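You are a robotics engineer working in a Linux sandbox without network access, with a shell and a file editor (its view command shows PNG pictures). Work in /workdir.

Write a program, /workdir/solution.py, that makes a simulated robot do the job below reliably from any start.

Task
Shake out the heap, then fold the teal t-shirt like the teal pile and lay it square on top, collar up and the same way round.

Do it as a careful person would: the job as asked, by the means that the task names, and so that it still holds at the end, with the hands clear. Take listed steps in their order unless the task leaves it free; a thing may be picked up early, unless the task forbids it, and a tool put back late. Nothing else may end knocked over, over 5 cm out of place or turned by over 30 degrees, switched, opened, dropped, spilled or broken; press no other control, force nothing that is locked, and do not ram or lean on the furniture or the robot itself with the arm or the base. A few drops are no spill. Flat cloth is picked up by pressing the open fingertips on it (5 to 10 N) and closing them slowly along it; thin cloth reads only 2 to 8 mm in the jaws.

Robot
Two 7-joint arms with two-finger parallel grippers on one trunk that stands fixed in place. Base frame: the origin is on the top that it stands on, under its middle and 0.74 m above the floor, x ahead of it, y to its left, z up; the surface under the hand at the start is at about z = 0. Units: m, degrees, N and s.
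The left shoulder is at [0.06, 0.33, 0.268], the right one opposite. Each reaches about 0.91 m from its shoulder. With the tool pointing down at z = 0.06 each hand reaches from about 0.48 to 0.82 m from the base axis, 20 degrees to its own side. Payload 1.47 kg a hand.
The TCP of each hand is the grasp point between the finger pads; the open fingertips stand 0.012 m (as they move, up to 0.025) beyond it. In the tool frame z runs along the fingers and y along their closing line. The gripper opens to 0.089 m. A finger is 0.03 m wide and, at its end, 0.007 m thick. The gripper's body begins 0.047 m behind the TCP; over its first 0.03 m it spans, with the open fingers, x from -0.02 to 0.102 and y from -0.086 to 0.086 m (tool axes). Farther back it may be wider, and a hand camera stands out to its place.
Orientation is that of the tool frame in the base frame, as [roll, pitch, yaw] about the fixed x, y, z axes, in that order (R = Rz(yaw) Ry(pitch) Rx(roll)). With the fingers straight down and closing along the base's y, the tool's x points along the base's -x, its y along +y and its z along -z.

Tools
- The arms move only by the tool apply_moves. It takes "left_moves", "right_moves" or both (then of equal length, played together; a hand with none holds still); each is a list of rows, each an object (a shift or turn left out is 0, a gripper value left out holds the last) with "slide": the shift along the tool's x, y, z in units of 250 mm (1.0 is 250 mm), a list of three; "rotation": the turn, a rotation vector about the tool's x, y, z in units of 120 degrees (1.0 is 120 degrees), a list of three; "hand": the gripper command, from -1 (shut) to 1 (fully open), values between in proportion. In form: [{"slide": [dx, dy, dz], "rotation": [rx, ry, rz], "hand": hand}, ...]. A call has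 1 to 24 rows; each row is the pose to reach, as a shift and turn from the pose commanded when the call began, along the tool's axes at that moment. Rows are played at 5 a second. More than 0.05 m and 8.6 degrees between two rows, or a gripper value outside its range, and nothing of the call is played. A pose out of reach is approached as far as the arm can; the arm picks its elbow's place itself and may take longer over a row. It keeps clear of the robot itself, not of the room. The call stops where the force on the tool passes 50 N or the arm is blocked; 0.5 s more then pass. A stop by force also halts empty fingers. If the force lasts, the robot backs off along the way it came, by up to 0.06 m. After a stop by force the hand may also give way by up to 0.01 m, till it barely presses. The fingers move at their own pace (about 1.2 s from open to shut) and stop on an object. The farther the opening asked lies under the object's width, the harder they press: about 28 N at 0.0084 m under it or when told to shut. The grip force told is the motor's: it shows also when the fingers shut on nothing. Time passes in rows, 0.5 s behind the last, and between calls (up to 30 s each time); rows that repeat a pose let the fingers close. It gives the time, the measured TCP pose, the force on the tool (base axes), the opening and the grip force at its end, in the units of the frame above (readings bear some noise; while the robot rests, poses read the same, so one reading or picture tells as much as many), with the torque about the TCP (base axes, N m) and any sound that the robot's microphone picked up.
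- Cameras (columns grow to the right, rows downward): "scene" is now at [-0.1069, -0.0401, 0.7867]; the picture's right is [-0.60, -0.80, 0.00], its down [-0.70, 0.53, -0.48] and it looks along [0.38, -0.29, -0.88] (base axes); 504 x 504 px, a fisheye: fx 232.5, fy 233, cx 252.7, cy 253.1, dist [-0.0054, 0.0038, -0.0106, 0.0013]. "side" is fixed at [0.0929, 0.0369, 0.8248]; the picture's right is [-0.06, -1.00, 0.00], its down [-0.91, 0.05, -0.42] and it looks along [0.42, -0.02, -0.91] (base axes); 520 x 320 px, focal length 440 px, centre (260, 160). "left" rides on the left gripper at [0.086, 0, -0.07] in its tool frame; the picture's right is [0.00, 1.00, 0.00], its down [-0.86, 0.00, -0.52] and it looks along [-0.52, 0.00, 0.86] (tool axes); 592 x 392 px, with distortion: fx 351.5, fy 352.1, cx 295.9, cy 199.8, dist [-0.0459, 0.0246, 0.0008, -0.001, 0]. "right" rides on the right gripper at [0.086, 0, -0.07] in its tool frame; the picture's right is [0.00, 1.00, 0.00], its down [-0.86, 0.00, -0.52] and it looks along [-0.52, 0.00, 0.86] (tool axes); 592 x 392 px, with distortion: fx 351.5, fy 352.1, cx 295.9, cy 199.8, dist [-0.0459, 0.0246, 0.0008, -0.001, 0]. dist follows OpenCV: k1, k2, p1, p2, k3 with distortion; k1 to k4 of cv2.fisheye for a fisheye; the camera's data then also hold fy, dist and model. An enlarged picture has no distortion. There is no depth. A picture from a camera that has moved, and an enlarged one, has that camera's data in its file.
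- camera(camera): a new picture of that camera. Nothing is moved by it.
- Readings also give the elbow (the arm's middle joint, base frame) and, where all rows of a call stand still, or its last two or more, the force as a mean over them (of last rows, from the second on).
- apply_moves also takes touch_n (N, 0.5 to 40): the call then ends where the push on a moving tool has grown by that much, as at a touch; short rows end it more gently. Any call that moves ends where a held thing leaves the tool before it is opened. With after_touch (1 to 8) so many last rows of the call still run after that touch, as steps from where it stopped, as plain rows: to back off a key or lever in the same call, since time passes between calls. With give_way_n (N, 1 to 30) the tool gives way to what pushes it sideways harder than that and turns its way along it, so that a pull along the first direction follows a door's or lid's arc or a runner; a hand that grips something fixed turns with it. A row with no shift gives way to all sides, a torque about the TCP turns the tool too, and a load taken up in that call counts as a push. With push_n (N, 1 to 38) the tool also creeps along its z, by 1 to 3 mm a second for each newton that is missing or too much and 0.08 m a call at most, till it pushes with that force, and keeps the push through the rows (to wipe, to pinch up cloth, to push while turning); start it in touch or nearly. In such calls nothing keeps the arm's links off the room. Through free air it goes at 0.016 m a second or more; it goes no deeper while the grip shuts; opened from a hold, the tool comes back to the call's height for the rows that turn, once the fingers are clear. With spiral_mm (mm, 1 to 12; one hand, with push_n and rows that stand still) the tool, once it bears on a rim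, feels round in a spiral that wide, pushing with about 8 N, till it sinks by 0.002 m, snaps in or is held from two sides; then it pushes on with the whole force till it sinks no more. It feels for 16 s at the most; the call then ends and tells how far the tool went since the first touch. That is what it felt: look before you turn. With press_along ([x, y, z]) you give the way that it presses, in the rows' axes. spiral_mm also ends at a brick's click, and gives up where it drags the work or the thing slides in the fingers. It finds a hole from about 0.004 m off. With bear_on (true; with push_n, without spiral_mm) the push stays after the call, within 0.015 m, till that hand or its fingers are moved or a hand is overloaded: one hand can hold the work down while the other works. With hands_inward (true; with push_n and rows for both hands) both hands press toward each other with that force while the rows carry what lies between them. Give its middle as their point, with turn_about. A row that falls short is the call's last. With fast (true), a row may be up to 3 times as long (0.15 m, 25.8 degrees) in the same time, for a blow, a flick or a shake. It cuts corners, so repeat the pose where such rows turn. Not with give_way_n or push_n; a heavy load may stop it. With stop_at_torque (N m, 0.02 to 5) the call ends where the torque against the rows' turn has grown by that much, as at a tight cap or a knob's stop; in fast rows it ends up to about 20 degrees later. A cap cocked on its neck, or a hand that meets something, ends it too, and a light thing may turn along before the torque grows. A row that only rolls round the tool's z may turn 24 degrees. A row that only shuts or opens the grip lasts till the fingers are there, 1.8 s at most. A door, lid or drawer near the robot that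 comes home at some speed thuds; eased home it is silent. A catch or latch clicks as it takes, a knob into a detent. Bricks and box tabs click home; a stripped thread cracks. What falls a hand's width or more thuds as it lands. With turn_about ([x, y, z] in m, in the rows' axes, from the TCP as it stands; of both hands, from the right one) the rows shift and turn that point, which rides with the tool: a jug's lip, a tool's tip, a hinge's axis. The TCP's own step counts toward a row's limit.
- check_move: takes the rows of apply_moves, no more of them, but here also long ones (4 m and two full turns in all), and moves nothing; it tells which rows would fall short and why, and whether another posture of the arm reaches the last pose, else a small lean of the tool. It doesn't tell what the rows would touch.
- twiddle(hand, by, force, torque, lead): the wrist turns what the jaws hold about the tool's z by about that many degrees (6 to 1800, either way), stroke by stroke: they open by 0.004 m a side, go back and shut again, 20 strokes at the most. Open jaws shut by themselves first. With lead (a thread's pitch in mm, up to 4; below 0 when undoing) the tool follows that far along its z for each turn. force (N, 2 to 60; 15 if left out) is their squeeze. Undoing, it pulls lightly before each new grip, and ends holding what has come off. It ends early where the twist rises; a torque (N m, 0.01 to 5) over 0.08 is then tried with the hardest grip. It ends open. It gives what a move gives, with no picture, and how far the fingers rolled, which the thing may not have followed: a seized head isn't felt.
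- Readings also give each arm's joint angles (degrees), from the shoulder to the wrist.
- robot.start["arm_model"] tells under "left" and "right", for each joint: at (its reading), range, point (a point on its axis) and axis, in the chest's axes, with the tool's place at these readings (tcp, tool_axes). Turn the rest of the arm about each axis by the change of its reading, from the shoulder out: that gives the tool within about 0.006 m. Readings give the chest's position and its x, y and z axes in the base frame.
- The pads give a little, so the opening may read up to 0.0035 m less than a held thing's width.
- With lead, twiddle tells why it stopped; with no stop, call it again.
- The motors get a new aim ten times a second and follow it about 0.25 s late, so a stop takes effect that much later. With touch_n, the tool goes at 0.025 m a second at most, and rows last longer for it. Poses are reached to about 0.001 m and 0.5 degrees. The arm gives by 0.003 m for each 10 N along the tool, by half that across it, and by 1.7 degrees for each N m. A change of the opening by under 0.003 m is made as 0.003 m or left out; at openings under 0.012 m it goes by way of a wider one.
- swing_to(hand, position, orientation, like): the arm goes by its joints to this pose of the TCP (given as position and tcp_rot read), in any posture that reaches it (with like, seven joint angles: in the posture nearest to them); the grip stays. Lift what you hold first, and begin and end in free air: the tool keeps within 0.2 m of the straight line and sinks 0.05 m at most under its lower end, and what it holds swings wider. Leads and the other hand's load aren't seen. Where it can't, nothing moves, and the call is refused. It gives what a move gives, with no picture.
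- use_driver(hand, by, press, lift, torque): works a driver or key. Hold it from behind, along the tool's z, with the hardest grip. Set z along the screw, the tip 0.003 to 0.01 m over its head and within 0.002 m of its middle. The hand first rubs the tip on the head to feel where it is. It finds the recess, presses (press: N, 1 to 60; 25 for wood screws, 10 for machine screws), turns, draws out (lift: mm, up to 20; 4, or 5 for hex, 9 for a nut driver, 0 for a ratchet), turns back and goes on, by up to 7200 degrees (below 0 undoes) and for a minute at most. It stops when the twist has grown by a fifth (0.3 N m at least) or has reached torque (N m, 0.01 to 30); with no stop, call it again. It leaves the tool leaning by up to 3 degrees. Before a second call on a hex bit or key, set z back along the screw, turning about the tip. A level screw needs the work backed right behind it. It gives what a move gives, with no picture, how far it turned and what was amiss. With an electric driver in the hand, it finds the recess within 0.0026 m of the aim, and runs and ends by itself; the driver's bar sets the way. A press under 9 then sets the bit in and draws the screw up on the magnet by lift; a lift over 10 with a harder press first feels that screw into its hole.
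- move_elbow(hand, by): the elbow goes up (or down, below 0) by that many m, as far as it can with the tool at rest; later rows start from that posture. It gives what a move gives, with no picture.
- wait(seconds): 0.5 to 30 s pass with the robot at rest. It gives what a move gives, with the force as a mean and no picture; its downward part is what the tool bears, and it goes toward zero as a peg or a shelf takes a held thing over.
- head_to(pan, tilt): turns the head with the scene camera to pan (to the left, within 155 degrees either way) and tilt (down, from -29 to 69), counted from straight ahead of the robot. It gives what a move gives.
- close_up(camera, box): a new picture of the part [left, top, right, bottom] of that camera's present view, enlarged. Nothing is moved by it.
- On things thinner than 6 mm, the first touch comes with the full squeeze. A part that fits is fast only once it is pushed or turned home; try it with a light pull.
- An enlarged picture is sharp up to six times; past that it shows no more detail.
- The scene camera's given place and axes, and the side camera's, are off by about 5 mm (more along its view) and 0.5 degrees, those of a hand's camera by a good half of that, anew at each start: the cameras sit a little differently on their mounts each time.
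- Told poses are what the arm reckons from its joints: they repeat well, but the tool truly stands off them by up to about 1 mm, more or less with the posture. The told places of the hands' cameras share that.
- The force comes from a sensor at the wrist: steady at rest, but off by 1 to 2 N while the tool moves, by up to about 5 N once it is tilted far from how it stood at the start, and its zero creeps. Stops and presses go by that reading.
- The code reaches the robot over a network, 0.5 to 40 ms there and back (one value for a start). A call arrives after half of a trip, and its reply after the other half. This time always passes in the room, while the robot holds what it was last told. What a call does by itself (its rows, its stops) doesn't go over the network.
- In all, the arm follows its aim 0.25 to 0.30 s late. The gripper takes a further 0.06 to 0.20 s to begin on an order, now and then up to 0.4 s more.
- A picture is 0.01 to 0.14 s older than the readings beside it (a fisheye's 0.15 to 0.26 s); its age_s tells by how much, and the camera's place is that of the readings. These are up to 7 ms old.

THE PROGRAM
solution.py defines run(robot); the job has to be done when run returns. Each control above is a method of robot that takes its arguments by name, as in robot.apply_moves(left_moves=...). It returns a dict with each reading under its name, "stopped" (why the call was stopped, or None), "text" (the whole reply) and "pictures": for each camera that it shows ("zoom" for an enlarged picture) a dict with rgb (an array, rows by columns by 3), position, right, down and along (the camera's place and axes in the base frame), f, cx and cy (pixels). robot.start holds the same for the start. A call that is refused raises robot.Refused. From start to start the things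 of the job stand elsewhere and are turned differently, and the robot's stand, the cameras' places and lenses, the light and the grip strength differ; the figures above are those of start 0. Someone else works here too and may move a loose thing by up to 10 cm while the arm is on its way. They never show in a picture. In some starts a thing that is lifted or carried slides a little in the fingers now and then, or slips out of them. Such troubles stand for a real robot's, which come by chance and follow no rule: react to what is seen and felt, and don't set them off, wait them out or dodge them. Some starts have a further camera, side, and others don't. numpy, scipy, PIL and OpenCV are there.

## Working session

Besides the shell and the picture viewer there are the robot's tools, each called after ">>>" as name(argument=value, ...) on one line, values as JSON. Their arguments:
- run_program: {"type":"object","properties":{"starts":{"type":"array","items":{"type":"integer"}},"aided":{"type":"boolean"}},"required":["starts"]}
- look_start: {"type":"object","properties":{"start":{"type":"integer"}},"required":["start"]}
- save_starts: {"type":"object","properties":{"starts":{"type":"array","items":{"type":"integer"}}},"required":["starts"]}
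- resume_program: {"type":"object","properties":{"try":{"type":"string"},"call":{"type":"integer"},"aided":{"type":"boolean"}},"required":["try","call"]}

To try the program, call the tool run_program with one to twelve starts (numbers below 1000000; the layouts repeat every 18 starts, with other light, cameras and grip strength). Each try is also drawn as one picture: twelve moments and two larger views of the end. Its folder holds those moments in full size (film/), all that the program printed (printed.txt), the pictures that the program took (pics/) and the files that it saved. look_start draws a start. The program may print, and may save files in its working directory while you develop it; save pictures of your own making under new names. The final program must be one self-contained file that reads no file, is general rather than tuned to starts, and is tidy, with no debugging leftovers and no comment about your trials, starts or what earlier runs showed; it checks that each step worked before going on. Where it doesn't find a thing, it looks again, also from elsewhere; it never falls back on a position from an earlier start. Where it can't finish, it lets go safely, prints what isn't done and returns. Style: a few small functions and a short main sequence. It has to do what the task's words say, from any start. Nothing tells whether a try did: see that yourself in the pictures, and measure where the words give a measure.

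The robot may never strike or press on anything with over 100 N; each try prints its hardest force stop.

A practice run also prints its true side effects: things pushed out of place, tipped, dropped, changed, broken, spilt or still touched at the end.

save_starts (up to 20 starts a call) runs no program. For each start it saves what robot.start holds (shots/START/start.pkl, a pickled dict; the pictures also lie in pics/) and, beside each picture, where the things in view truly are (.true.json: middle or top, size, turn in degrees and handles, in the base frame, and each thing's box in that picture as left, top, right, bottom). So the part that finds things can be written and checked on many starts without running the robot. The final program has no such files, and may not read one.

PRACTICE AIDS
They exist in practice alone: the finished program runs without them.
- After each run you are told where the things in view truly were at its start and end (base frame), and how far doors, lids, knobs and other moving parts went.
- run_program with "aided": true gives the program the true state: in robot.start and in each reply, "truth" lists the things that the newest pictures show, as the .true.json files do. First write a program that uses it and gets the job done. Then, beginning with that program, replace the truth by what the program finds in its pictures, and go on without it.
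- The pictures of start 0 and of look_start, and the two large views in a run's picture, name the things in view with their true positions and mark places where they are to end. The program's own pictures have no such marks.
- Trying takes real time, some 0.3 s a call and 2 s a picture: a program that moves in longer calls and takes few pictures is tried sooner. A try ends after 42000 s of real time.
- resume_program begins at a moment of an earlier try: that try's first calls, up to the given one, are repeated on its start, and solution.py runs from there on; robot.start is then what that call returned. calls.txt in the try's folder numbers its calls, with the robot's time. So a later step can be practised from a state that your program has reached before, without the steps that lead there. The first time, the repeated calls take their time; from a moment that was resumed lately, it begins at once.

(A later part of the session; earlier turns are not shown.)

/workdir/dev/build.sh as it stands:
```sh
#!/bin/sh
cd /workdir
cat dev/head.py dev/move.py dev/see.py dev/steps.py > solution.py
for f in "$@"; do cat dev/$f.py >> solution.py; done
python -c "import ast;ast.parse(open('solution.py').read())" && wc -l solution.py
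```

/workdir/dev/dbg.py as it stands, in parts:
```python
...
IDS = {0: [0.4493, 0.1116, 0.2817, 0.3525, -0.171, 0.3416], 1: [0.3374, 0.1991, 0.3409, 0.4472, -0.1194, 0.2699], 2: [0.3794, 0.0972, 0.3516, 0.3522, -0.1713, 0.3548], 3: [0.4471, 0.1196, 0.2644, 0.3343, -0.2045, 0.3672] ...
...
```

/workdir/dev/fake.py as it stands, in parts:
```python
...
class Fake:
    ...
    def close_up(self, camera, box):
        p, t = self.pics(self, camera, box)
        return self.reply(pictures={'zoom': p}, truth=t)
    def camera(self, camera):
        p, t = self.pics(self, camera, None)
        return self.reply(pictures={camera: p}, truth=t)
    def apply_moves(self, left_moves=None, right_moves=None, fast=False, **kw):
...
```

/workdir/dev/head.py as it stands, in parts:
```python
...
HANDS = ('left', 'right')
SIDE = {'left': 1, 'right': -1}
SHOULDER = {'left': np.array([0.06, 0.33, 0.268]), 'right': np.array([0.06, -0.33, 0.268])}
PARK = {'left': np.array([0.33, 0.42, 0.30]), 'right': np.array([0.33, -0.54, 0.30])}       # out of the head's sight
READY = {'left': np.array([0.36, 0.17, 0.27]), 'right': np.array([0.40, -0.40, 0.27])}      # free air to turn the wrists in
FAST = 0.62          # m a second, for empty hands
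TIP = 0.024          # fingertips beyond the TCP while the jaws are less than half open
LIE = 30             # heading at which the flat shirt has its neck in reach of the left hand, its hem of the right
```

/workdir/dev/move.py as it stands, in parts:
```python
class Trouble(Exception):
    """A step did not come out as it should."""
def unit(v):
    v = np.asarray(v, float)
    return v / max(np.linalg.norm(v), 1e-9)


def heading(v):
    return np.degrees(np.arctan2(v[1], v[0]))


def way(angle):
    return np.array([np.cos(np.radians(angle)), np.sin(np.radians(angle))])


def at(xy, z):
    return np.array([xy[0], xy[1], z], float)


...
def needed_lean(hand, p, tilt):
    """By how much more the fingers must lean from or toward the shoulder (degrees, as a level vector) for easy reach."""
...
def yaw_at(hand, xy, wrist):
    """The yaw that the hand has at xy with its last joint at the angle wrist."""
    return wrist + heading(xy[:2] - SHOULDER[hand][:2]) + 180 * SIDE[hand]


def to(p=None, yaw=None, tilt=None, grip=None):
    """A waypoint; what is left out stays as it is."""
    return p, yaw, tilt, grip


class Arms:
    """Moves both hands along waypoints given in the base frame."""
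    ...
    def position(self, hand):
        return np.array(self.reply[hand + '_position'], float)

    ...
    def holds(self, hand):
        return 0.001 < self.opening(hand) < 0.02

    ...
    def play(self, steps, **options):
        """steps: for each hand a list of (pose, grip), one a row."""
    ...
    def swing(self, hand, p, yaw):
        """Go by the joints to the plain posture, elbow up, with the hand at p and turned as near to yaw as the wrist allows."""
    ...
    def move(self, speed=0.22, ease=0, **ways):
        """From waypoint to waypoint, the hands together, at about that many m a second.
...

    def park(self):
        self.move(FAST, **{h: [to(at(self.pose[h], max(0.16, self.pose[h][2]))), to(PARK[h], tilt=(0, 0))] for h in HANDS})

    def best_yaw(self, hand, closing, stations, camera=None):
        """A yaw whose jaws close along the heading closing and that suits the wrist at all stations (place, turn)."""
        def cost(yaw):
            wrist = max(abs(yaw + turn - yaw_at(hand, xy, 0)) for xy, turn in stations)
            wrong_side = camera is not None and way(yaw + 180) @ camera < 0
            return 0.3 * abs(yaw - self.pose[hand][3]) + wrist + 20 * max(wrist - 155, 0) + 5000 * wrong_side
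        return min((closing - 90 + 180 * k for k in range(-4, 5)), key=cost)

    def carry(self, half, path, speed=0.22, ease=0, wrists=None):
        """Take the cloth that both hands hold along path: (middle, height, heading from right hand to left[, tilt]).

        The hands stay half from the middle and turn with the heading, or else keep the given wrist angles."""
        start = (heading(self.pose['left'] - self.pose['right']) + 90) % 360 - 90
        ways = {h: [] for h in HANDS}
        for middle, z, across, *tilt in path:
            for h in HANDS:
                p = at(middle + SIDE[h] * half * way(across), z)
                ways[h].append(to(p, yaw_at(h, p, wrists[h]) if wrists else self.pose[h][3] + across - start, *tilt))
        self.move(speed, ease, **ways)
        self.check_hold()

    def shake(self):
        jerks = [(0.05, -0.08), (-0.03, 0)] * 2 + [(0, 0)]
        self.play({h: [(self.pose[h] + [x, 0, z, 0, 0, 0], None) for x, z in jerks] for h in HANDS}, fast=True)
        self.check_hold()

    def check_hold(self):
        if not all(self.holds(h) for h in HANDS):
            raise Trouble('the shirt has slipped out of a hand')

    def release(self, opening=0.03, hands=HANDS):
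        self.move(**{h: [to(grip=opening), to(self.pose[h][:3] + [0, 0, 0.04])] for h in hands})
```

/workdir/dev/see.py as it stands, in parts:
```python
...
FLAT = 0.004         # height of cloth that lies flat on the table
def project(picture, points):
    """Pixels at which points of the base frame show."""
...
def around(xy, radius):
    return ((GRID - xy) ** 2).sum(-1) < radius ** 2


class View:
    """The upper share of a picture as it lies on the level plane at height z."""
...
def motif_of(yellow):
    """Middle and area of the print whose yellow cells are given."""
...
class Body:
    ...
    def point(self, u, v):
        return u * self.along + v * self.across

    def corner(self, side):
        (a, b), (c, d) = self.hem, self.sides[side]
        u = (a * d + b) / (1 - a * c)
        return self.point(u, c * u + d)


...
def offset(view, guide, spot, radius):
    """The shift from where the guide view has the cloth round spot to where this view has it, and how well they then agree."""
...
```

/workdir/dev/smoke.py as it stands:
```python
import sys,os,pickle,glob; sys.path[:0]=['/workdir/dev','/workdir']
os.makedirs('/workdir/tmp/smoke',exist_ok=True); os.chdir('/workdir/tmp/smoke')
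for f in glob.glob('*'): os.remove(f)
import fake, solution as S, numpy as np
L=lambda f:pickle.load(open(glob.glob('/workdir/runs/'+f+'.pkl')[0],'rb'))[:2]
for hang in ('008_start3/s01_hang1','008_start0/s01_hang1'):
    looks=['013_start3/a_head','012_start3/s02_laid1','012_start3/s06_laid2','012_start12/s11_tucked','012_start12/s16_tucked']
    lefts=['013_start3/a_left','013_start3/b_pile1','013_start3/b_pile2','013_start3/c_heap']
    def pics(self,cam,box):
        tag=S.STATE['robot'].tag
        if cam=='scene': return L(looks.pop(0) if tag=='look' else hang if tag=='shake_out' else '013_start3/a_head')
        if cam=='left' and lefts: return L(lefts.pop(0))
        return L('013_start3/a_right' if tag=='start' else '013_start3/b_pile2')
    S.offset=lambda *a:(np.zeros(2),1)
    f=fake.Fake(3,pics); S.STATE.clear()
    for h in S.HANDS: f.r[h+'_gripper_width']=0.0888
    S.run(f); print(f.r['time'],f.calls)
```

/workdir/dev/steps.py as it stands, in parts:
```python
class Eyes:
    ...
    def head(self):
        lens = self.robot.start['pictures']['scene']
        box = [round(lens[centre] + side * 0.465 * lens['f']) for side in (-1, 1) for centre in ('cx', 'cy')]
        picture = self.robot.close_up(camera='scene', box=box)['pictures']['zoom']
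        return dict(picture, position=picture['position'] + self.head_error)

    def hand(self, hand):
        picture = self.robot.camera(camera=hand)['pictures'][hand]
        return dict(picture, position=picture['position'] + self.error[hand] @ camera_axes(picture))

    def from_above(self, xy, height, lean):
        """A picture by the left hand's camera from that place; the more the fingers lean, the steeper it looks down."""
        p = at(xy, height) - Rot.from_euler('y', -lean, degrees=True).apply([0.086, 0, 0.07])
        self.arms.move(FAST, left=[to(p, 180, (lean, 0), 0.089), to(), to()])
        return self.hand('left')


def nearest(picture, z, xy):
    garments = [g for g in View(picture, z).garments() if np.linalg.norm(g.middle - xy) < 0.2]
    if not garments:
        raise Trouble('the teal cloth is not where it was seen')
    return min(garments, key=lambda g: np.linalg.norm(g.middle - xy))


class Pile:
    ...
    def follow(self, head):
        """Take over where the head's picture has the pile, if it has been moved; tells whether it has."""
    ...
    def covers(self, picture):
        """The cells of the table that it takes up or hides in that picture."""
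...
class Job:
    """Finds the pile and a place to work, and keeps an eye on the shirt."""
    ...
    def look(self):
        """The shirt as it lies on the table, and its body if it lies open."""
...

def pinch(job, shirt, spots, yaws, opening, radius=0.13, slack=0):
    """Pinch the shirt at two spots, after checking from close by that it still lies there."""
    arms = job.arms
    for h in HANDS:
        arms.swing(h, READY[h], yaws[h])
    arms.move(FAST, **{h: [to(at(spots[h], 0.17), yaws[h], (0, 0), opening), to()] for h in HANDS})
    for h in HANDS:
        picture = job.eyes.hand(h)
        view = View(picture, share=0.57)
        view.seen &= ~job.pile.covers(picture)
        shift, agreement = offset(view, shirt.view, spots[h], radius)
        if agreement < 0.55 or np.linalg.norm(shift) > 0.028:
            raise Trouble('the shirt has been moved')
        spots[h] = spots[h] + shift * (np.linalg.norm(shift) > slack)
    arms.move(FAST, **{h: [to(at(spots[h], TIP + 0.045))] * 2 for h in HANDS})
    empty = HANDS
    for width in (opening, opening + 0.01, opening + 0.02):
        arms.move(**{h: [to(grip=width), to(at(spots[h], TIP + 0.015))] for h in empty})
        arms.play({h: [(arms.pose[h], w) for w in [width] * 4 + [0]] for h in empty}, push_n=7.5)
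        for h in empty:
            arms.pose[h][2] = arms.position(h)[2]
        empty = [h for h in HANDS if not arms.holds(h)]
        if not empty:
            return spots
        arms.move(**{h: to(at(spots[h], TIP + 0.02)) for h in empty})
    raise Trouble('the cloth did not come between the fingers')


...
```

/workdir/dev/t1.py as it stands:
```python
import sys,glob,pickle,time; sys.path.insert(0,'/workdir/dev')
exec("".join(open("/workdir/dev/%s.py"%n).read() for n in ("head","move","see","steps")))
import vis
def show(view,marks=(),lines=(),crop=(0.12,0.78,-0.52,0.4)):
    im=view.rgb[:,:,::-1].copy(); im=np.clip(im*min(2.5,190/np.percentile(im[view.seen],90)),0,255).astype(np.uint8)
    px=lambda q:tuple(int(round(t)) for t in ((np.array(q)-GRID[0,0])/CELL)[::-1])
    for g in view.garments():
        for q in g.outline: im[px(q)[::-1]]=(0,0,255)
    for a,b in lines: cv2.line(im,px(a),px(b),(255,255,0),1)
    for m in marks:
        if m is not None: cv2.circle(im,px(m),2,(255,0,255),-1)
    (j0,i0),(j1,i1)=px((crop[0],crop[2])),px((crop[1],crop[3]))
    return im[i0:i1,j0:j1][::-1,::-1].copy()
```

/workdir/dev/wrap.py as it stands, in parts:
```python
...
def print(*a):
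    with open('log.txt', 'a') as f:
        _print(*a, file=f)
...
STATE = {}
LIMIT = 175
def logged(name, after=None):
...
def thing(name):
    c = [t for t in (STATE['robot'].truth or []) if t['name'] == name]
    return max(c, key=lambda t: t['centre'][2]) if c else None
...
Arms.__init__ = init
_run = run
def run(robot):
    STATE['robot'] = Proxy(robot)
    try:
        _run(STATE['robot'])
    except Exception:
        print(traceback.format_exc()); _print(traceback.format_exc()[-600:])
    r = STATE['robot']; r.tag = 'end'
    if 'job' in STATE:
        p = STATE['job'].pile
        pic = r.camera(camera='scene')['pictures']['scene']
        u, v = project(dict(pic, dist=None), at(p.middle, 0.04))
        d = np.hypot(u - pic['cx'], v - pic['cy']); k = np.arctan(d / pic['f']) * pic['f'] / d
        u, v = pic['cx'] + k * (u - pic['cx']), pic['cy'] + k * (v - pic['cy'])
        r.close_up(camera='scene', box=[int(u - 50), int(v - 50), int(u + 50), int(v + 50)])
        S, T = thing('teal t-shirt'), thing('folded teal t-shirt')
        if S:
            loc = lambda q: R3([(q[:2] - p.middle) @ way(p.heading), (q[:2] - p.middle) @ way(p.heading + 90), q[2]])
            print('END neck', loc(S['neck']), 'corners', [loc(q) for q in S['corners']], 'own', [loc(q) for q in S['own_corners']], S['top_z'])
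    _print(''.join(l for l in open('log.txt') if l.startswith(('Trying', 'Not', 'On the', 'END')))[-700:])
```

```bash
cd /workdir && python - <<'EOF'
import re
s=open('dev/steps.py').read()
a=s.index('def pinch(job')
s=s[:a]+'''def reach(spots):
    return max(np.linalg.norm(spots[h] - SHOULDER[h][:2]) for h in HANDS)


def pinch(job, shirt, spots, yaws, opening, radius=0.13, slack=0):
    """Pinch the shirt at two spots, after checking from close by that it still lies there."""
    arms, shifts = job.arms, {}
    for h in HANDS:
        arms.swing(h, READY[h], yaws[h])
    arms.move(FAST, **{h: [to(at(spots[h], 0.17), yaws[h], (0, 0), opening), to()] for h in HANDS})
    for h in HANDS:
        picture = job.eyes.hand(h)
        view = View(picture, share=0.57)
        view.seen &= ~job.pile.covers(picture)
        shifts[h], agreement = offset(view, shirt.view, spots[h], radius)
        if agreement < 0.55 or np.linalg.norm(shifts[h]) > 0.03:
            raise Trouble('the shirt has been moved')
    if np.linalg.norm(spots['left'] - spots['right']) < 0.15:
        shifts = dict.fromkeys(HANDS, (shifts['left'] + shifts['right']) / 2)
    spots = {h: spots[h] + shifts[h] * (np.linalg.norm(shifts[h]) > slack) for h in HANDS}
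    arms.move(FAST, **{h: [to(at(spots[h], TIP + 0.045))] * 2 for h in HANDS})
    empty = HANDS
    for width in (opening, opening + 0.01, opening + 0.02):
        arms.move(**{h: [to(grip=width), to(at(spots[h], TIP + 0.015))] for h in empty})
        arms.play({h: [(arms.pose[h], w) for w in [width] * 4 + [0]] for h in empty}, push_n=7.5)
        for h in empty:
            arms.pose[h][2] = arms.position(h)[2]
        empty = [h for h in HANDS if not arms.holds(h)]
        if not empty:
            return spots
        arms.move(**{h: to(at(spots[h], TIP + 0.02)) for h in empty})
    raise Trouble('the cloth did not come between the fingers')


def shake_out(job, shirt, body):
    """Shake the shirt by its outermost ends and lay it face up, with the hem where the hands can take it."""
    arms, y = job.arms, job.neck[1] - 0.115
    if body is None:
        arms.swing('left', READY['left'], 180)
        shirt = nearest(job.eyes.from_above(shirt.middle - (0.02, 0), 0.48, 22), FLAT, shirt.middle)
    ends = shirt.ends(body and body.across)
    spots = min((dict(zip(HANDS, pair)) for pair in (ends, ends[::-1])), key=reach)
    wrists = {'left': 66, 'right': 140}
    spots = pinch(job, shirt, spots, {h: yaw_at(h, spots[h], wrists[h]) for h in HANDS}, 0.035, 0.05, 0.012)
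    half = 0.84 * job.pile.length
    arms.move(**{h: to(at(spots[h], 0.12)) for h in HANDS})
    arms.carry(half, [((0.46, y), 0.40, 90)], wrists=wrists)
    arms.shake()
    shown = motif_of(View(job.eyes.head(), 0.31).yellow & around((0.5, y), 0.15))[1]
    if shown > 0.8 * job.pile.motif_area:
        arms.carry(half, [((0.33, y), 0.31, 90), ((0.60, y), 0.07, 90)], wrists=wrists)
    else:
        hem = job.left - 0.04
        arms.carry(half - 0.006, [((0.43, hem - 0.09), 0.39, 140), ((0.41, hem), 0.34, 180), ((0.41, hem - 0.27), 0.08, 160)], wrists=wrists)
    arms.release(0.035)


def hem_corners(body):
    hem = unit(body.corner(1) - body.corner(-1))
    return {h: body.corner(SIDE[h]) + 0.015 * body.along - SIDE[h] * 0.018 * hem for h in HANDS}


def lay_flat(job, shirt, body):
    """Shake the shirt by its hem corners and draw it out on the table, neck first."""
    arms, length, spots = job.arms, 2.12 * job.pile.length, hem_corners(body)
    start = (heading(spots['left'] - spots['right']) + 90) % 360 - 90
    turn = LIE + 90 - start

    def below_neck(distance, aside=0):
        return job.neck - distance * way(LIE) + aside * way(LIE + 90)

    yaws = {h: arms.best_yaw(h, start - 90, [(spots[h], 0)] + [(below_neck(d, SIDE[h] * 0.14), turn) for d in (0, length)]) for h in HANDS}
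    spots = pinch(job, shirt, spots, yaws, 0.03)
    half = np.linalg.norm(spots['left'] - spots['right']) / 2 - 0.002
    arms.carry(half, [((spots['left'] + spots['right']) / 2 + 0.1 * body.along, 0.25, start + 0.3 * turn),
                      (below_neck(0.22), 0.45, start + 0.7 * turn), (below_neck(0.22), 0.53, LIE + 90)])
    arms.shake()
    arms.carry(half, [(below_neck(-0.02), length + 0.025, LIE + 90, 25 * way(LIE))], 0.16, 1.1)
    arms.carry(half, [(below_neck(-0.01), length - 0.005, LIE + 90), (below_neck(length - 0.065), 0.075, LIE + 90, (0, 0)),
                      (below_neck(length - 0.02), TIP + 0.012, LIE + 90)])
    arms.release()


def tuck(job, shirt, body, side):
    """Lift one side by its fold line till it hangs, and lay it down again outward, so that it ends up underneath."""
    arms, middle, out = job.arms, shirt.motif @ body.across, side * body.across
    line, pull = (job.pile.width / 2 - P['in1'], 0.065) if sticks_out(job, shirt, body, -side) else (job.pile.width / 2 - P['in2'], P['pull'])
    spots = {'left': body.point(body.u.max() - 0.042, middle) + line * out,
             'right': body.point(np.polyval(body.hem, middle + side * 0.08) + 0.022, middle) + (line - P['hem']) * out}
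    yaws = {h: arms.best_yaw(h, heading(out), [(spots[h] + v * out, 0) for v in (-0.12, 0, pull)]) for h in HANDS}
    spots = pinch(job, shirt, spots, yaws, 0.035)
    lifts = {'left': 0.142, 'right': 0.11}
    up = {h: [(-0.35 * z, 0.55 * z), (-0.85 * z, z)] for h, z in lifts.items()}
    down = {h: [(-0.7 * z, 0.75 * z), (-0.03, 0.025), (pull, 0.012)] for h, z in lifts.items()}
    for path in (up, down):
        arms.move(0.15, **{h: [to(at(spots[h] + v * out, TIP + z)) for v, z in path[h]] for h in HANDS})
        arms.check_hold()
    arms.release()


def stack(job, shirt, body):
    """Lift the strip by its middle and lay it on the pile, folded in two, from the collar's edge to the fold's."""
    arms, pile = job.arms, job.pile
    edge, half, across = pile.length / 2, 0.065, heading(body.across)
    fold = shirt.motif @ body.along - (edge - np.linalg.norm(pile.middle - pile.motif)) - 0.013
    middle = body.point(fold, (np.polyval(body.sides[1], fold) + np.polyval(body.sides[-1], fold)) / 2)
    spots = {h: middle + SIDE[h] * half * body.across for h in HANDS}
    yaws = {h: arms.best_yaw(h, across - 90, [(spots[h], 0), (pile.middle, pile.heading + 90 - across)], SIDE[h] * body.across) for h in HANDS}
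    spots = pinch(job, shirt, spots, yaws, 0.04)
    half += P['stretch']
    arms.carry(half, [((spots['left'] + spots['right']) / 2, TIP + pile.height + pile.length + 0.045, across)], 0.15, 0.8)

    def over_pile(along, z):
        """Both hands lean as the left one has to, so that they keep clear of each other."""
        p = at(pile.middle + along * way(pile.heading), TIP + pile.height + z)
        return p[:2], p[2], pile.heading + 90, needed_lean('left', p + at(half * way(pile.heading + 90), 0), np.zeros(2))

    for _ in range(3):
        arms.carry(half, [over_pile(edge + 0.025, pile.length + 0.02)], 0.2, 0.8)
        if not pile.follow(job.eyes.head()):
            break
    arms.carry(half, [over_pile(edge + 0.02, pile.length - 0.005), over_pile(0.053 - edge, 0.05), over_pile(0.011 - edge, 0.022)], 0.15)
    arms.release(0.04)
    peek(job, half, over_pile)
    arms.together(half, [over_pile(0.035 - edge, 0.06)], grip=0)
    arms.together(half, [over_pile(0.035 - edge, 0.027), over_pile(0.005 - edge, 0.02), over_pile(0.005 - edge, 0.06)], 0.1)
    peek(job, half, over_pile)


def peek(job, half, over_pile):
    job.arms.together(half, [over_pile(-0.04, 0.16)], FAST)


def stack_faults(job):
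    """What a look from above finds amiss with the shirt on the pile."""
    pile = job.pile
    job.arms.move(FAST, right=to(PARK['right'], tilt=(0, 0)))
    job.arms.swing('left', READY['left'], 180)
    top = nearest(job.eyes.from_above(pile.middle + (0.11, 0), 0.46, 8), pile.height + 0.015, pile.middle)
    job.arms.park()
    beyond = abs((top.outline - pile.middle) @ np.array([way(pile.heading), way(pile.heading + 90)]).T).max(0)
    beyond = (beyond - (pile.length / 2, pile.width / 2)).max()
    faults = []
    if beyond > 0.02:
        faults.append('it sticks out by %.1f cm' % (100 * beyond))
    if top.motif is None or np.linalg.norm(top.motif - pile.motif) > 0.025:
        faults.append('its print is not over that of the pile')
    return faults


def sticks_out(job, shirt, body, side):
    return (side * (body.v - shirt.motif @ body.across)).max() > job.pile.width / 2 + 0.025


def next_step(job, stuck):
    """Do what the shirt needs next; tells whether it then lies on the pile."""
    shirt, body = job.look()
    spread = body is not None and body.length > 1.8 * job.pile.length
    if stuck or body is None or (spread and shirt.motif_area < 0.5 * job.pile.motif_area):
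        shake_out(job, shirt, body)
    elif body.width > 1.55 * job.pile.width and not (spread and abs(heading(body.along) - LIE) < 20):
        (lay_flat if reach(hem_corners(body)) < 0.76 else shake_out)(job, shirt, body)
    elif sticks_out(job, shirt, body, 1):
        tuck(job, shirt, body, 1)
    elif sticks_out(job, shirt, body, -1):
        tuck(job, shirt, body, -1)
    else:
        stack(job, shirt, body)
        return True
    return False


def let_go(arms):
    """Lay out on the table whatever still hangs from the hands, open them and draw them back."""
    holding = [h for h in HANDS if arms.holds(h) and arms.pose[h][2] > 0.2]
    try:
        for h in set(HANDS) - set(holding):
            arms.move(0.25, **{h: [to(grip=0.04), to(arms.pose[h][:3] + 0.12 * (SHOULDER[h] - arms.pose[h][:3]) + [0, 0, 0.03])]})
            arms.park([h])
        if holding:
            middle = np.mean([arms.pose[h][:3] for h in holding], 0)
            arms.move(0.25, **{h: [to(arms.pose[h][:3] - middle + p, tilt=(0, 0)) for p in ((0.3, -0.15, middle[2]), (0.6, -0.15, 0.08))] for h in holding})
    except (Trouble, arms.robot.Refused) as trouble:
        print('While letting go:', trouble)
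    arms.reply = arms.robot.apply_moves(left_moves=[{'hand': 0}], right_moves=[{'hand': 0}])


def run(robot):
    arms, job, failures = Arms(robot), None, 0
    for _ in range(12):
        try:
            job = job or Job(arms)
            if next_step(job, failures >= 2):
                print('On the pile', stack_faults(job))
                return
            failures = 0
        except (Trouble, robot.Refused) as trouble:
            print('Trying again:', trouble)
            failures += 1
            let_go(arms)
    print('Not done')


P = {'in1': 0.004, 'in2': 0.0, 'pull': 0.004, 'hem': 0.009, 'stretch': 0.0}
'''
open('dev/steps.py','w').write(s)
s=open('dev/move.py').read()
s=s.replace('''    def park(self):
        self.move(FAST, **{h: [to(at(self.pose[h], max(0.16, self.pose[h][2]))), to(PARK[h], tilt=(0, 0))] for h in HANDS})''','''    def park(self, hands=HANDS):
        self.move(FAST, **{h: [to(at(self.pose[h], max(0.16, self.pose[h][2]))), to(PARK[h], tilt=(0, 0))] for h in hands})''')
a=s.index('    def carry('); b=s.index('    def shake(')
s=s[:a]+'''    def together(self, half, path, speed=0.22, ease=0, wrists=None, grip=None):
        """Move the hands as a pair along path: (middle, height, heading from right hand to left[, tilt]).

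        They stay half from the middle and turn with the heading, or else keep the given wrist angles."""
        start = (heading(self.pose['left'] - self.pose['right']) + 90) % 360 - 90
        ways = {h: [] for h in HANDS}
        for middle, z, across, *tilt in path:
            for h in HANDS:
                p = at(middle + SIDE[h] * half * way(across), z)
                ways[h].append(to(p, yaw_at(h, p, wrists[h]) if wrists else self.pose[h][3] + across - start, *tilt, grip=grip))
        self.move(speed, ease, **ways)

    def carry(self, *route, **options):
        self.together(*route, **options)
        self.check_hold()

'''+s[b:]
s=s.replace('''    def release(self, opening=0.03, hands=HANDS):
        self.move(**{h: [to(grip=opening), to(self.pose[h][:3] + [0, 0, 0.04])] for h in hands})''','''    def release(self, opening=0.03):
        self.move(**{h: [to(grip=opening), to(self.pose[h][:3] + [0, 0, 0.04])] for h in HANDS})''')
open('dev/move.py','w').write(s)
s=open('dev/wrap.py').read()
ids=[l for l in open('dev/dbg.py') if l.startswith('IDS')][0]
s=s.replace('''_run = run
def run(robot):
''',ids+'''exec(open('/workdir/dev/var.py').read()) if False else None
#VAR
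_peek = peek
def side_view(job, tag):
    arms, pile = job.arms, job.pile
    STATE['robot'].tag = tag
    back = arms.pose['right'].copy()
    out = way(pile.heading + 90)
    arms.move(FAST, right=[to(at(pile.middle - 0.2 * out + 0.02 * way(pile.heading), 0.2), tilt=40 * out), to(at(pile.middle - 0.17 * out + 0.02 * way(pile.heading), 0.115)), to(), to()])
    job.eyes.hand('right')
    STATE['robot'].close_up(camera='scene', box=STATE['box'](pile))
    arms.move(FAST, right=[to(at(arms.pose['right'], 0.2)), to(back[:3], tilt=back[4:])])
def peek(job, half, over_pile):
    _peek(job, half, over_pile)
    side_view(job, 'peek')
def pile_box(p):
    pic = STATE['robot'].camera(camera='scene')['pictures']['scene']
    u, v = project(dict(pic, dist=None), at(p.middle, 0.04))
    d = np.hypot(u - pic['cx'], v - pic['cy']); k = np.arctan(d / pic['f']) * pic['f'] / d
    u, v = pic['cx'] + k * (u - pic['cx']), pic['cy'] + k * (v - pic['cy'])
    return [int(u - 50), int(v - 50), int(u + 50), int(v + 50)]
STATE_BOX = pile_box
_run = run
def run(robot):
    STATE['box'] = pile_box
    here = np.array(robot.start['left_position'] + robot.start['right_position'])
    sid = min(IDS, key=lambda i: np.abs(np.array(IDS[i]) - here).sum())
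    P.update(VAR.get(sid, {})); print('VARIANT', sid, P)
''').replace("exec(open('/workdir/dev/var.py').read()) if False else None\n#VAR\n","").replace('STATE_BOX = pile_box\n','')
a=s.index("        pic = r.camera(camera='scene')"); b=s.index("        S, T = thing(")
s=s[:a]+"        r.close_up(camera='scene', box=pile_box(p))\n"+s[b:]
open('dev/wrap.py','w').write(s)
EOF
cat > dev/var.py <<'EOF'

A = dict(pull=0.004, in1=0.004, stretch=0.003)
B = dict(pull=0.014, in1=0.008, stretch=0.003)
C = dict(pull=0.024, in1=0.012, stretch=0.0)
VAR = {0: A, 11: A, 7: B, 17: B, 8: C, 16: C}
EOF
dev/build.sh var wrap && python dev/smoke.py && grep -v "^ #" tmp/smoke/log.txt | cut -c1-200 | tail -40
```

```text
826 solution.py
On the pile []
END neck [0.201, -0.304, 0.005] corners [[0.183, -0.323, 0.002], [0.287, -0.127, 0.004], [0.233, -0.107, 0.004], [0.1, -0.289, 0.008]] own [[0.184, -0.14, 0.001], [0.208, -0.209, 0.001], [0.119, -0.286, 0.001], [0.268, -0.147, 0.001]] 0.111

144.79999999999993 109
On the pile []
END neck [0.201, -0.304, 0.005] corners [[0.183, -0.323, 0.002], [0.287, -0.127, 0.004], [0.233, -0.107, 0.004], [0.1, -0.289, 0.008]] own [[0.184, -0.14, 0.001], [0.208, -0.209, 0.001], [0.119, -0.286, 0.001], [0.268, -0.147, 0.001]] 0.111
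On the pile []
END neck [0.201, -0.304, 0.005] corners [[0.183, -0.323, 0.002], [0.287, -0.127, 0.004], [0.233, -0.107, 0.004], [0.1, -0.289, 0.008]] own [[0.184, -0.14, 0.001], [0.208, -0.209, 0.001], [0.119, -0.286, 0.001], [0.268, -0.147, 0.001]] 0.111

146.39999999999992 109
    truth {'own_corners': [[0.455, 0.006, 0.001], [0.464, -0.066, 0.001], [0.361, -0.123, 0.001], [0.536, -0.018, 0.001]], 'neck': [0.437, -0.157, 0.005], 'top_z': 0.111, 'lies_open': 0.2}
== shake_out
LOOK area 0.099 motif [0.617, -0.187] 0.0081 fault 0.0012 w 0.319 head 7.2 len 0.321 corners [[0.337, -0.064], [0.386, -0.379]] hem [0.157, -0.161] most [0.19, -0.239]
    truth {'own_corners': [[0.33, -0.065, 0.002], [0.376, -0.381, 0.009], [0.633, -0.408, 0.011], [0.602, -0.012, 0.014]], 'neck': [0.513, -0.204, 0.002], 'top_z': 0.049, 'lies_open': 0.67}
== lay_flat
LOOK area 0.140 motif [0.484, -0.186] 0.0090 fault 0.0018 w 0.317 head 29.9 len 0.437 corners [[0.187, -0.179], [0.355, -0.448]] hem [0.154, -0.163] most [0.21, -0.208]
    truth {'own_corners': [[0.173, -0.176, 0.002], [0.328, -0.45, 0.005], [0.602, -0.292, 0.001], [0.414, 0.008, 0.007]], 'neck': [0.621, -0.103, 0.002], 'top_z': 0.025, 'lies_open': 0.94}
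== tuck 1
LOOK area 0.112 motif [0.437, -0.133] 0.0088 fault 0.0008 w 0.251 head 31.1 len 0.435 corners [[0.162, -0.183], [0.292, -0.397]] hem [0.099, -0.152] most [0.102, -0.223]
    truth {'own_corners': [[0.19, -0.215, 0.002], [0.308, -0.386, 0.017], [0.6, -0.279, 0.001], [0.497, -0.1, 0.007]], 'neck': [0.589, -0.046, 0.002], 'top_z': 0.026, 'lies_open': 0.78}
== tuck -1
LOOK area 0.084 motif [0.449, -0.147] 0.0097 fault 0.0017 w 0.210 head 30.9 len 0.434 corners [[0.164, -0.187], [0.275, -0.366]] hem [0.111, -0.099] most [0.112, -0.1]
    truth {'own_corners': [[0.196, -0.217, 0.002], [0.259, -0.318, 0.002], [0.552, -0.14, 0.001], [0.497, -0.103, 0.006]], 'neck': [0.597, -0.062, 0.002], 'top_z': 0.023, 'lies_open': 0.58}
== stack
== stack_faults
On the pile []
END neck [0.201, -0.304, 0.005] corners [[0.183, -0.323, 0.002], [0.287, -0.127, 0.004], [0.233, -0.107, 0.004], [0.1, -0.289, 0.008]] own [[0.184, -0.14, 0.001], [0.208, -0.209, 0.001], [0.119, -0.28
VARIANT 3 {'in1': 0.004, 'in2': 0.0, 'pull': 0.004, 'hem': 0.009, 'stretch': 0.0}
   camera error [-2.422, -3.478, -6.587]
   camera error [-0.179, -2.589, 1.162]
   free [0.06, -0.456, 0.76]
PILE [0.305, 0.182] [-12.265, 0.214, 0.176, 0.04, 0.902] head error [0.0, 0.0, 0.0] neck [0.645, -0.078] left 0.06 {'name': 'folded teal t-shirt', 'centre': [0.306, 0.182, 0.031], 'size': [0.189, 0.22
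LOOK area 0.033 motif False 0.0000
    truth {'own_corners': [[0.455, 0.006, 0.001], [0.464, -0.066, 0.001], [0.361, -0.123, 0.001], [0.536, -0.018, 0.001]], 'neck': [0.437, -0.157, 0.005], 'top_z': 0.111, 'lies_open': 0.2}
== shake_out
LOOK area 0.099 motif [0.617, -0.187] 0.0081 fault 0.0012 w 0.319 head 7.2 len 0.321 corners [[0.337, -0.064], [0.386, -0.379]] hem [0.157, -0.161] most [0.19, -0.239]
    truth {'own_corners': [[0.33, -0.065, 0.002], [0.376, -0.381, 0.009], [0.633, -0.408, 0.011], [0.602, -0.012, 0.014]], 'neck': [0.513, -0.204, 0.002], 'top_z': 0.049, 'lies_open': 0.67}
== lay_flat
LOOK area 0.140 motif [0.484, -0.186] 0.0090 fault 0.0018 w 0.317 head 29.9 len 0.437 corners [[0.187, -0.179], [0.355, -0.448]] hem [0.154, -0.163] most [0.21, -0.208]
    truth {'own_corners': [[0.173, -0.176, 0.002], [0.328, -0.45, 0.005], [0.602, -0.292, 0.001], [0.414, 0.008, 0.007]], 'neck': [0.621, -0.103, 0.002], 'top_z': 0.025, 'lies_open': 0.94}
== tuck 1
LOOK area 0.112 motif [0.437, -0.133] 0.0088 fault 0.0008 w 0.251 head 31.1 len 0.435 corners [[0.162, -0.183], [0.292, -0.397]] hem [0.099, -0.152] most [0.102, -0.223]
    truth {'own_corners': [[0.19, -0.215, 0.002], [0.308, -0.386, 0.017], [0.6, -0.279, 0.001], [0.497, -0.1, 0.007]], 'neck': [0.589, -0.046, 0.002], 'top_z': 0.026, 'lies_open': 0.78}
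== tuck -1
LOOK area 0.084 motif [0.449, -0.147] 0.0097 fault 0.0017 w 0.210 head 30.9 len 0.434 corners [[0.164, -0.187], [0.275, -0.366]] hem [0.111, -0.099] most [0.112, -0.1]
    truth {'own_corners': [[0.196, -0.217, 0.002], [0.259, -0.318, 0.002], [0.552, -0.14, 0.001], [0.497, -0.103, 0.006]], 'neck': [0.597, -0.062, 0.002], 'top_z': 0.023, 'lies_open': 0.58}
== stack
== stack_faults
On the pile []
END neck [0.201, -0.304, 0.005] corners [[0.183, -0.323, 0.002], [0.287, -0.127, 0.004], [0.233, -0.107, 0.004], [0.1, -0.289, 0.008]] own [[0.184, -0.14, 0.001], [0.208, -0.209, 0.001], [0.119, -0.28
```

```bash
cd /workdir && python - <<'EOF'
s=open('dev/steps.py').read()
s=s.replace('''def reach(spots):
    return max(np.linalg.norm(spots[h] - SHOULDER[h][:2]) for h in HANDS)
''','''def reach(spots):
    """How far the arms must reach for these spots, and how far across each other."""
    return max(np.linalg.norm(spots[h] - SHOULDER[h][:2]) for h in HANDS) + max(0, spots['right'][1] - spots['left'][1])
''')
open('dev/steps.py','w').write(s)
s=open('dev/wrap.py').read()
s=s.replace("    STATE['robot'].close_up(camera='scene', box=STATE['box'](pile))\n","").replace('LIMIT = 175','LIMIT = 190')
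open('dev/wrap.py','w').write(s)
EOF
dev/build.sh var wrap && python dev/smoke.py | tail -2
```

```text
826 solution.py

145.79999999999993 105
```

>>> run_program(starts=[0,7,8,11,16,17], aided=true)

```text
start 0: the program ran to its end; ended at 208 s after 130 calls; force stops 0; side effects: none; picture: runs/015_start0/film.png
truly, at the start (base frame, m): teal t-shirt middle [0.441, -0.067, 0.032], its own corners (two of the hem, then the upper outer ends) [[0.445, -0.146, 0.001], [0.436, -0.074, 0.001], [0.539, -0.018, 0.001], [0.364, -0.122, 0.001]], the middle of its top edge [0.463, 0.017, 0.005], 21% lying open; folded teal t-shirt middle [0.304, 0.184, 0.031], turned -110.0 degrees; folded teal t-shirt middle [0.303, 0.191, 0.01], turned -113.0 degrees; laundry tray middle [0.619, 0.245, 0.03], turned -90.0 degrees; storm peg middle [0.42, 0.37, 0.008], turned -100.0 degrees; storm peg middle [0.36, 0.37, 0.008], turned -82.0 degrees; peg tin middle [0.25, 0.37, 0.02], turned -90.0 degrees
truly, at the end (base frame, m): teal t-shirt middle [0.422, -0.148, 0.01], its own corners (two of the hem, then the upper outer ends) [[0.206, -0.213, 0.002], [0.263, -0.31, 0.003], [0.535, -0.14, 0.008], [0.521, -0.1, 0.001]], the middle of its top edge [0.598, -0.06, 0.002], 50% lying open; folded orange shorts middle [0.329, -0.624, 0.024], turned -89.0 degrees; storm peg middle [0.36, 0.37, 0.008], turned -82.0 degrees; folded orange shorts middle [0.31, -0.627, 0.008], turned -91.0 degrees; peg tin middle [0.25, 0.37, 0.02], turned -90.0 degrees; storm peg middle [0.42, 0.37, 0.008], turned -100.0 degrees; folded teal t-shirt middle [0.304, 0.184, 0.031], turned -110.0 degrees; folded teal t-shirt middle [0.303, 0.191, 0.01], turned -113.0 degrees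; orange shorts middle [0.614, -0.599, 0.038], its own corners (two of the hem, then the upper outer ends) [[0.568, -0.589, 0.005], [0.577, -0.719, 0.005], [0.682, -0.717, 0.01], [0.707, -0.569, 0.006]], the middle of its top edge [0.634, -0.675, 0.005], 18% lying open; laundry tray middle [0.62, -0.62, 0.03], turned -90.0 degrees; laundry tray middle [0.619, 0.245, 0.03], turned -90.0 degrees
Traceback (most recent call last):
  File "solution.py", line 815, in run
    _run(STATE['robot'])
    ~~~~^^^^^^^^^^^^^^^^
  File "solution.py", line 700, in run
    if next_step(job, failures >= 2):
       ~~~~~~~~~^^^^^^^^^^^^^^^^^^^^
  File "solution.py", line 664, in next_step
    shirt, body = job.look()
                  ~~~~~~~~^^
  File "solution.py", line 774, in look
    raise RuntimeError('time limit')
RuntimeError: time limit

END neck [0.357, -0.133, 0.002] corners [[0.13, -0.501, 0.021], [0.406, -0.189, 0.013], [0.288, -0.08, 0.012], [-0.003, -0.377, 0.007]] own [[0.04, -0.41, 0.002], [0.126, -0.482, 0.003], [0.325, -0.23, 0.008], [0.298, -0.197, 0.001]] 0.031

start 7: the program ran to its end; ended at 174 s after 104 calls; force stops 0; side effects: none; picture: runs/015_start7/film.png
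truly, at the start (base frame, m): teal t-shirt middle [0.441, 0.033, 0.032], its own corners (two of the hem, then the upper outer ends) [[0.445, -0.046, 0.001], [0.436, 0.026, 0.001], [0.539, 0.082, 0.001], [0.364, -0.022, 0.001]], the middle of its top edge [0.463, 0.117, 0.005], 21% lying open; folded teal t-shirt middle [0.284, 0.28, 0.031], turned -94.0 degrees; folded teal t-shirt middle [0.283, 0.279, 0.01], turned -97.0 degrees; storm peg middle [0.36, 0.47, 0.008], turned -82.0 degrees; peg tin middle [0.25, 0.47, 0.02], turned -90.0 degrees
truly, at the end (base frame, m): teal t-shirt middle [0.268, 0.277, 0.055], its own corners (two of the hem, then the upper outer ends) [[0.336, 0.303, 0.061], [0.352, 0.22, 0.048], [0.317, 0.274, 0.047], [0.311, 0.296, 0.051]], the middle of its top edge [0.375, 0.272, 0.043], 29% lying open; folded orange shorts middle [0.329, -0.524, 0.024], turned -89.0 degrees; folded orange shorts middle [0.309, -0.527, 0.008], turned -91.0 degrees; storm peg middle [0.36, 0.47, 0.008], turned -82.0 degrees; peg tin middle [0.25, 0.47, 0.02], turned -90.0 degrees; folded teal t-shirt middle [0.284, 0.28, 0.031], turned -94.0 degrees; storm peg middle [0.42, 0.47, 0.008], turned -100.0 degrees; folded teal t-shirt middle [0.283, 0.279, 0.01], turned -97.0 degrees; orange shorts middle [0.613, -0.5, 0.038], its own corners (two of the hem, then the upper outer ends) [[0.568, -0.489, 0.005], [0.577, -0.619, 0.005], [0.681, -0.618, 0.01], [0.707, -0.47, 0.006]], the middle of its top edge [0.634, -0.575, 0.005], 18% lying open; laundry tray middle [0.6, 0.337, 0.03], turned -88.0 degrees; laundry tray middle [0.62, -0.52, 0.03], turned -90.0 degrees
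On the pile ['it sticks out by 2.0 cm']
END neck [0.089, -0.003, 0.043] corners [[0.085, -0.101, 0.053], [0.084, 0.093, 0.056], [-0.121, 0.083, 0.058], [-0.112, -0.094, 0.054]] own [[0.048, 0.025, 0.061], [0.069, -0.057, 0.048], [0.031, -0.005, 0.047], [0.023, 0.017, 0.051]] 0.079

start 8: the program ran to its end; ended at 166 s after 104 calls; force stops 0; side effects: none; picture: runs/015_start8/film.png
truly, at the start (base frame, m): teal t-shirt middle [0.441, -0.067, 0.032], its own corners (two of the hem, then the upper outer ends) [[0.445, -0.146, 0.001], [0.436, -0.074, 0.001], [0.539, -0.018, 0.001], [0.364, -0.122, 0.001]], the middle of its top edge [0.463, 0.017, 0.005], 21% lying open; folded teal t-shirt middle [0.302, 0.167, 0.031], turned -69.0 degrees; folded teal t-shirt middle [0.3, 0.171, 0.01], turned -71.0 degrees; laundry tray middle [0.603, 0.247, 0.03], turned -93.0 degrees; folded orange shorts middle [0.329, -0.624, 0.024], turned -89.0 degrees; storm peg middle [0.36, 0.37, 0.008], turned -82.0 degrees; storm peg middle [0.42, 0.37, 0.008], turned -100.0 degrees; folded orange shorts middle [0.309, -0.627, 0.008], turned -91.0 degrees
truly, at the end (base frame, m): teal t-shirt middle [0.289, 0.169, 0.056], its own corners (two of the hem, then the upper outer ends) [[0.333, 0.241, 0.047], [0.372, 0.152, 0.052], [0.333, 0.178, 0.055], [0.34, 0.2, 0.047]], the middle of its top edge [0.403, 0.196, 0.043], 30% lying open; folded orange shorts middle [0.329, -0.624, 0.024], turned -89.0 degrees; storm peg middle [0.36, 0.37, 0.008], turned -82.0 degrees; folded orange shorts middle [0.309, -0.627, 0.008], turned -91.0 degrees; peg tin middle [0.25, 0.37, 0.02], turned -90.0 degrees; storm peg middle [0.42, 0.37, 0.008], turned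 -100.0 degrees; folded teal t-shirt middle [0.302, 0.167, 0.031], turned -69.0 degrees; folded teal t-shirt middle [0.3, 0.171, 0.01], turned -71.0 degrees; orange shorts middle [0.613, -0.6, 0.038], its own corners (two of the hem, then the upper outer ends) [[0.568, -0.589, 0.005], [0.577, -0.719, 0.005], [0.681, -0.718, 0.01], [0.707, -0.57, 0.006]], the middle of its top edge [0.634, -0.675, 0.005], 18% lying open; laundry tray middle [0.62, -0.62, 0.03], turned -90.0 degrees; laundry tray middle [0.603, 0.247, 0.03], turned -93.0 degrees
On the pile ['it sticks out by 2.3 cm']
END neck [0.103, -0.012, 0.043] corners [[-0.115, -0.081, 0.052], [0.089, -0.106, 0.053], [0.085, 0.111, 0.049], [-0.107, 0.088, 0.062]] own [[0.055, 0.055, 0.047], [0.058, -0.042, 0.052], [0.032, -0.003, 0.055], [0.046, 0.015, 0.047]] 0.078

start 11: the program ran to its end; ended at 172 s after 103 calls; force stops 0; side effects: none; picture: runs/015_start11/film.png
truly, at the start (base frame, m): teal t-shirt middle [0.459, -0.073, 0.032], its own corners (two of the hem, then the upper outer ends) [[0.455, 0.006, 0.001], [0.464, -0.066, 0.001], [0.361, -0.123, 0.001], [0.536, -0.018, 0.001]], the middle of its top edge [0.437, -0.157, 0.005], 20% lying open; folded teal t-shirt middle [0.324, 0.196, 0.031], turned -103.0 degrees; folded teal t-shirt middle [0.323, 0.197, 0.01], turned -106.0 degrees; laundry tray middle [0.607, 0.254, 0.03], turned -89.0 degrees; storm peg middle [0.42, 0.37, 0.008], turned -100.0 degrees; storm peg middle [0.36, 0.37, 0.008], turned -82.0 degrees; peg tin middle [0.25, 0.37, 0.02], turned -90.0 degrees
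truly, at the end (base frame, m): teal t-shirt middle [0.312, 0.194, 0.054], its own corners (two of the hem, then the upper outer ends) [[0.416, 0.255, 0.046], [0.362, 0.089, 0.043], [0.364, 0.176, 0.056], [0.36, 0.2, 0.056]], the middle of its top edge [0.421, 0.159, 0.043], 32% lying open; folded orange shorts middle [0.329, -0.624, 0.024], turned -89.0 degrees; folded orange shorts middle [0.309, -0.627, 0.008], turned -91.0 degrees; storm peg middle [0.36, 0.37, 0.008], turned -82.0 degrees; peg tin middle [0.25, 0.37, 0.02], turned -90.0 degrees; storm peg middle [0.42, 0.37, 0.008], turned -100.0 degrees; folded teal t-shirt middle [0.324, 0.196, 0.031], turned -103.0 degrees; folded teal t-shirt middle [0.323, 0.197, 0.01], turned -106.0 degrees; orange shorts middle [0.613, -0.6, 0.038], its own corners (two of the hem, then the upper outer ends) [[0.568, -0.589, 0.005], [0.577, -0.719, 0.005], [0.681, -0.718, 0.01], [0.707, -0.57, 0.006]], the middle of its top edge [0.634, -0.675, 0.005], 18% lying open; laundry tray middle [0.62, -0.62, 0.03], turned -90.0 degrees; laundry tray middle [0.607, 0.254, 0.03], turned -89.0 degrees
On the pile ['it sticks out by 3.3 cm']
END neck [0.102, -0.013, 0.043] corners [[0.081, -0.119, 0.046], [0.092, 0.09, 0.065], [-0.122, 0.079, 0.058], [-0.119, -0.084, 0.052]] own [[0.075, 0.079, 0.046], [0.061, -0.095, 0.043], [0.043, -0.01, 0.056], [0.034, 0.013, 0.056]] 0.076

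start 16: the program ran to its end; ended at 164 s after 103 calls; force stops 0; side effects: none; picture: runs/015_start16/film.png
truly, at the start (base frame, m): teal t-shirt middle [0.459, -0.073, 0.032], its own corners (two of the hem, then the upper outer ends) [[0.455, 0.006, 0.001], [0.464, -0.066, 0.001], [0.361, -0.123, 0.001], [0.536, -0.018, 0.001]], the middle of its top edge [0.437, -0.157, 0.005], 20% lying open; folded teal t-shirt middle [0.295, 0.157, 0.031], turned -89.0 degrees; folded teal t-shirt middle [0.294, 0.16, 0.01], turned -92.0 degrees; laundry tray middle [0.595, 0.228, 0.03], turned -93.0 degrees; storm peg middle [0.36, 0.37, 0.008], turned -82.0 degrees; storm peg middle [0.42, 0.37, 0.008], turned -100.0 degrees
truly, at the end (base frame, m): teal t-shirt middle [0.285, 0.157, 0.056], its own corners (two of the hem, then the upper outer ends) [[0.362, 0.229, 0.045], [0.367, 0.084, 0.047], [0.317, 0.141, 0.054], [0.344, 0.188, 0.054]], the middle of its top edge [0.398, 0.144, 0.043], 30% lying open; folded orange shorts middle [0.329, -0.624, 0.024], turned -89.0 degrees; folded orange shorts middle [0.309, -0.627, 0.008], turned -91.0 degrees; storm peg middle [0.36, 0.37, 0.008], turned -82.0 degrees; peg tin middle [0.25, 0.37, 0.02], turned -90.0 degrees; storm peg middle [0.42, 0.37, 0.008], turned -100.0 degrees; folded teal t-shirt middle [0.295, 0.157, 0.031], turned -89.0 degrees; folded teal t-shirt middle [0.294, 0.16, 0.01], turned -92.0 degrees; orange shorts middle [0.613, -0.6, 0.038], its own corners (two of the hem, then the upper outer ends) [[0.568, -0.589, 0.005], [0.577, -0.719, 0.005], [0.681, -0.718, 0.01], [0.707, -0.57, 0.006]], the middle of its top edge [0.634, -0.675, 0.005], 18% lying open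; laundry tray middle [0.62, -0.62, 0.03], turned -90.0 degrees; laundry tray middle [0.595, 0.228, 0.03], turned -93.0 degrees
On the pile []
END neck [0.099, -0.016, 0.043] corners [[-0.11, -0.085, 0.058], [0.096, -0.095, 0.057], [0.085, 0.103, 0.047], [-0.117, 0.087, 0.047]] own [[0.065, 0.07, 0.045], [0.067, -0.075, 0.047], [0.018, -0.017, 0.054], [0.046, 0.029, 0.054]] 0.081

start 17: the program ran to its end; ended at 164 s after 103 calls; force stops 0; side effects: none; picture: runs/015_start17/film.png
truly, at the start (base frame, m): teal t-shirt middle [0.459, -0.073, 0.032], its own corners (two of the hem, then the upper outer ends) [[0.455, 0.006, 0.001], [0.464, -0.066, 0.001], [0.361, -0.123, 0.001], [0.536, -0.018, 0.001]], the middle of its top edge [0.437, -0.157, 0.005], 20% lying open; folded teal t-shirt middle [0.3, 0.167, 0.031], turned -104.0 degrees; folded teal t-shirt middle [0.298, 0.169, 0.01], turned -106.0 degrees; storm peg middle [0.36, 0.37, 0.008], turned -82.0 degrees; storm peg middle [0.42, 0.37, 0.008], turned -100.0 degrees; laundry tray middle [0.599, 0.244, 0.03], turned -91.0 degrees; peg tin middle [0.25, 0.37, 0.02], turned -90.0 degrees; folded orange shorts middle [0.329, -0.624, 0.024], turned -89.0 degrees
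truly, at the end (base frame, m): teal t-shirt middle [0.288, 0.169, 0.056], its own corners (two of the hem, then the upper outer ends) [[0.373, 0.199, 0.049], [0.35, 0.094, 0.049], [0.336, 0.157, 0.055], [0.357, 0.167, 0.049]], the middle of its top edge [0.395, 0.142, 0.043], 29% lying open; folded orange shorts middle [0.329, -0.624, 0.024], turned -89.0 degrees; storm peg middle [0.36, 0.37, 0.008], turned -82.0 degrees; folded orange shorts middle [0.309, -0.627, 0.008], turned -91.0 degrees; peg tin middle [0.25, 0.37, 0.02], turned -90.0 degrees; storm peg middle [0.42, 0.37, 0.008], turned -100.0 degrees; folded teal t-shirt middle [0.3, 0.167, 0.031], turned -104.0 degrees; folded teal t-shirt middle [0.298, 0.169, 0.01], turned -106.0 degrees; orange shorts middle [0.613, -0.6, 0.038], its own corners (two of the hem, then the upper outer ends) [[0.568, -0.589, 0.005], [0.577, -0.719, 0.005], [0.681, -0.718, 0.01], [0.707, -0.57, 0.006]], the middle of its top edge [0.634, -0.675, 0.005], 18% lying open; laundry tray middle [0.62, -0.62, 0.03], turned -90.0 degrees; laundry tray middle [0.599, 0.244, 0.03], turned -91.0 degrees
On the pile []
END neck [0.097, -0.003, 0.043] corners [[0.082, -0.106, 0.057], [0.085, 0.102, 0.059], [-0.111, 0.086, 0.057], [-0.116, -0.077, 0.058]] own [[0.062, 0.047, 0.049], [0.065, -0.06, 0.049], [0.036, -0.002, 0.055], [0.054, 0.012, 0.049]] 0.079
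```

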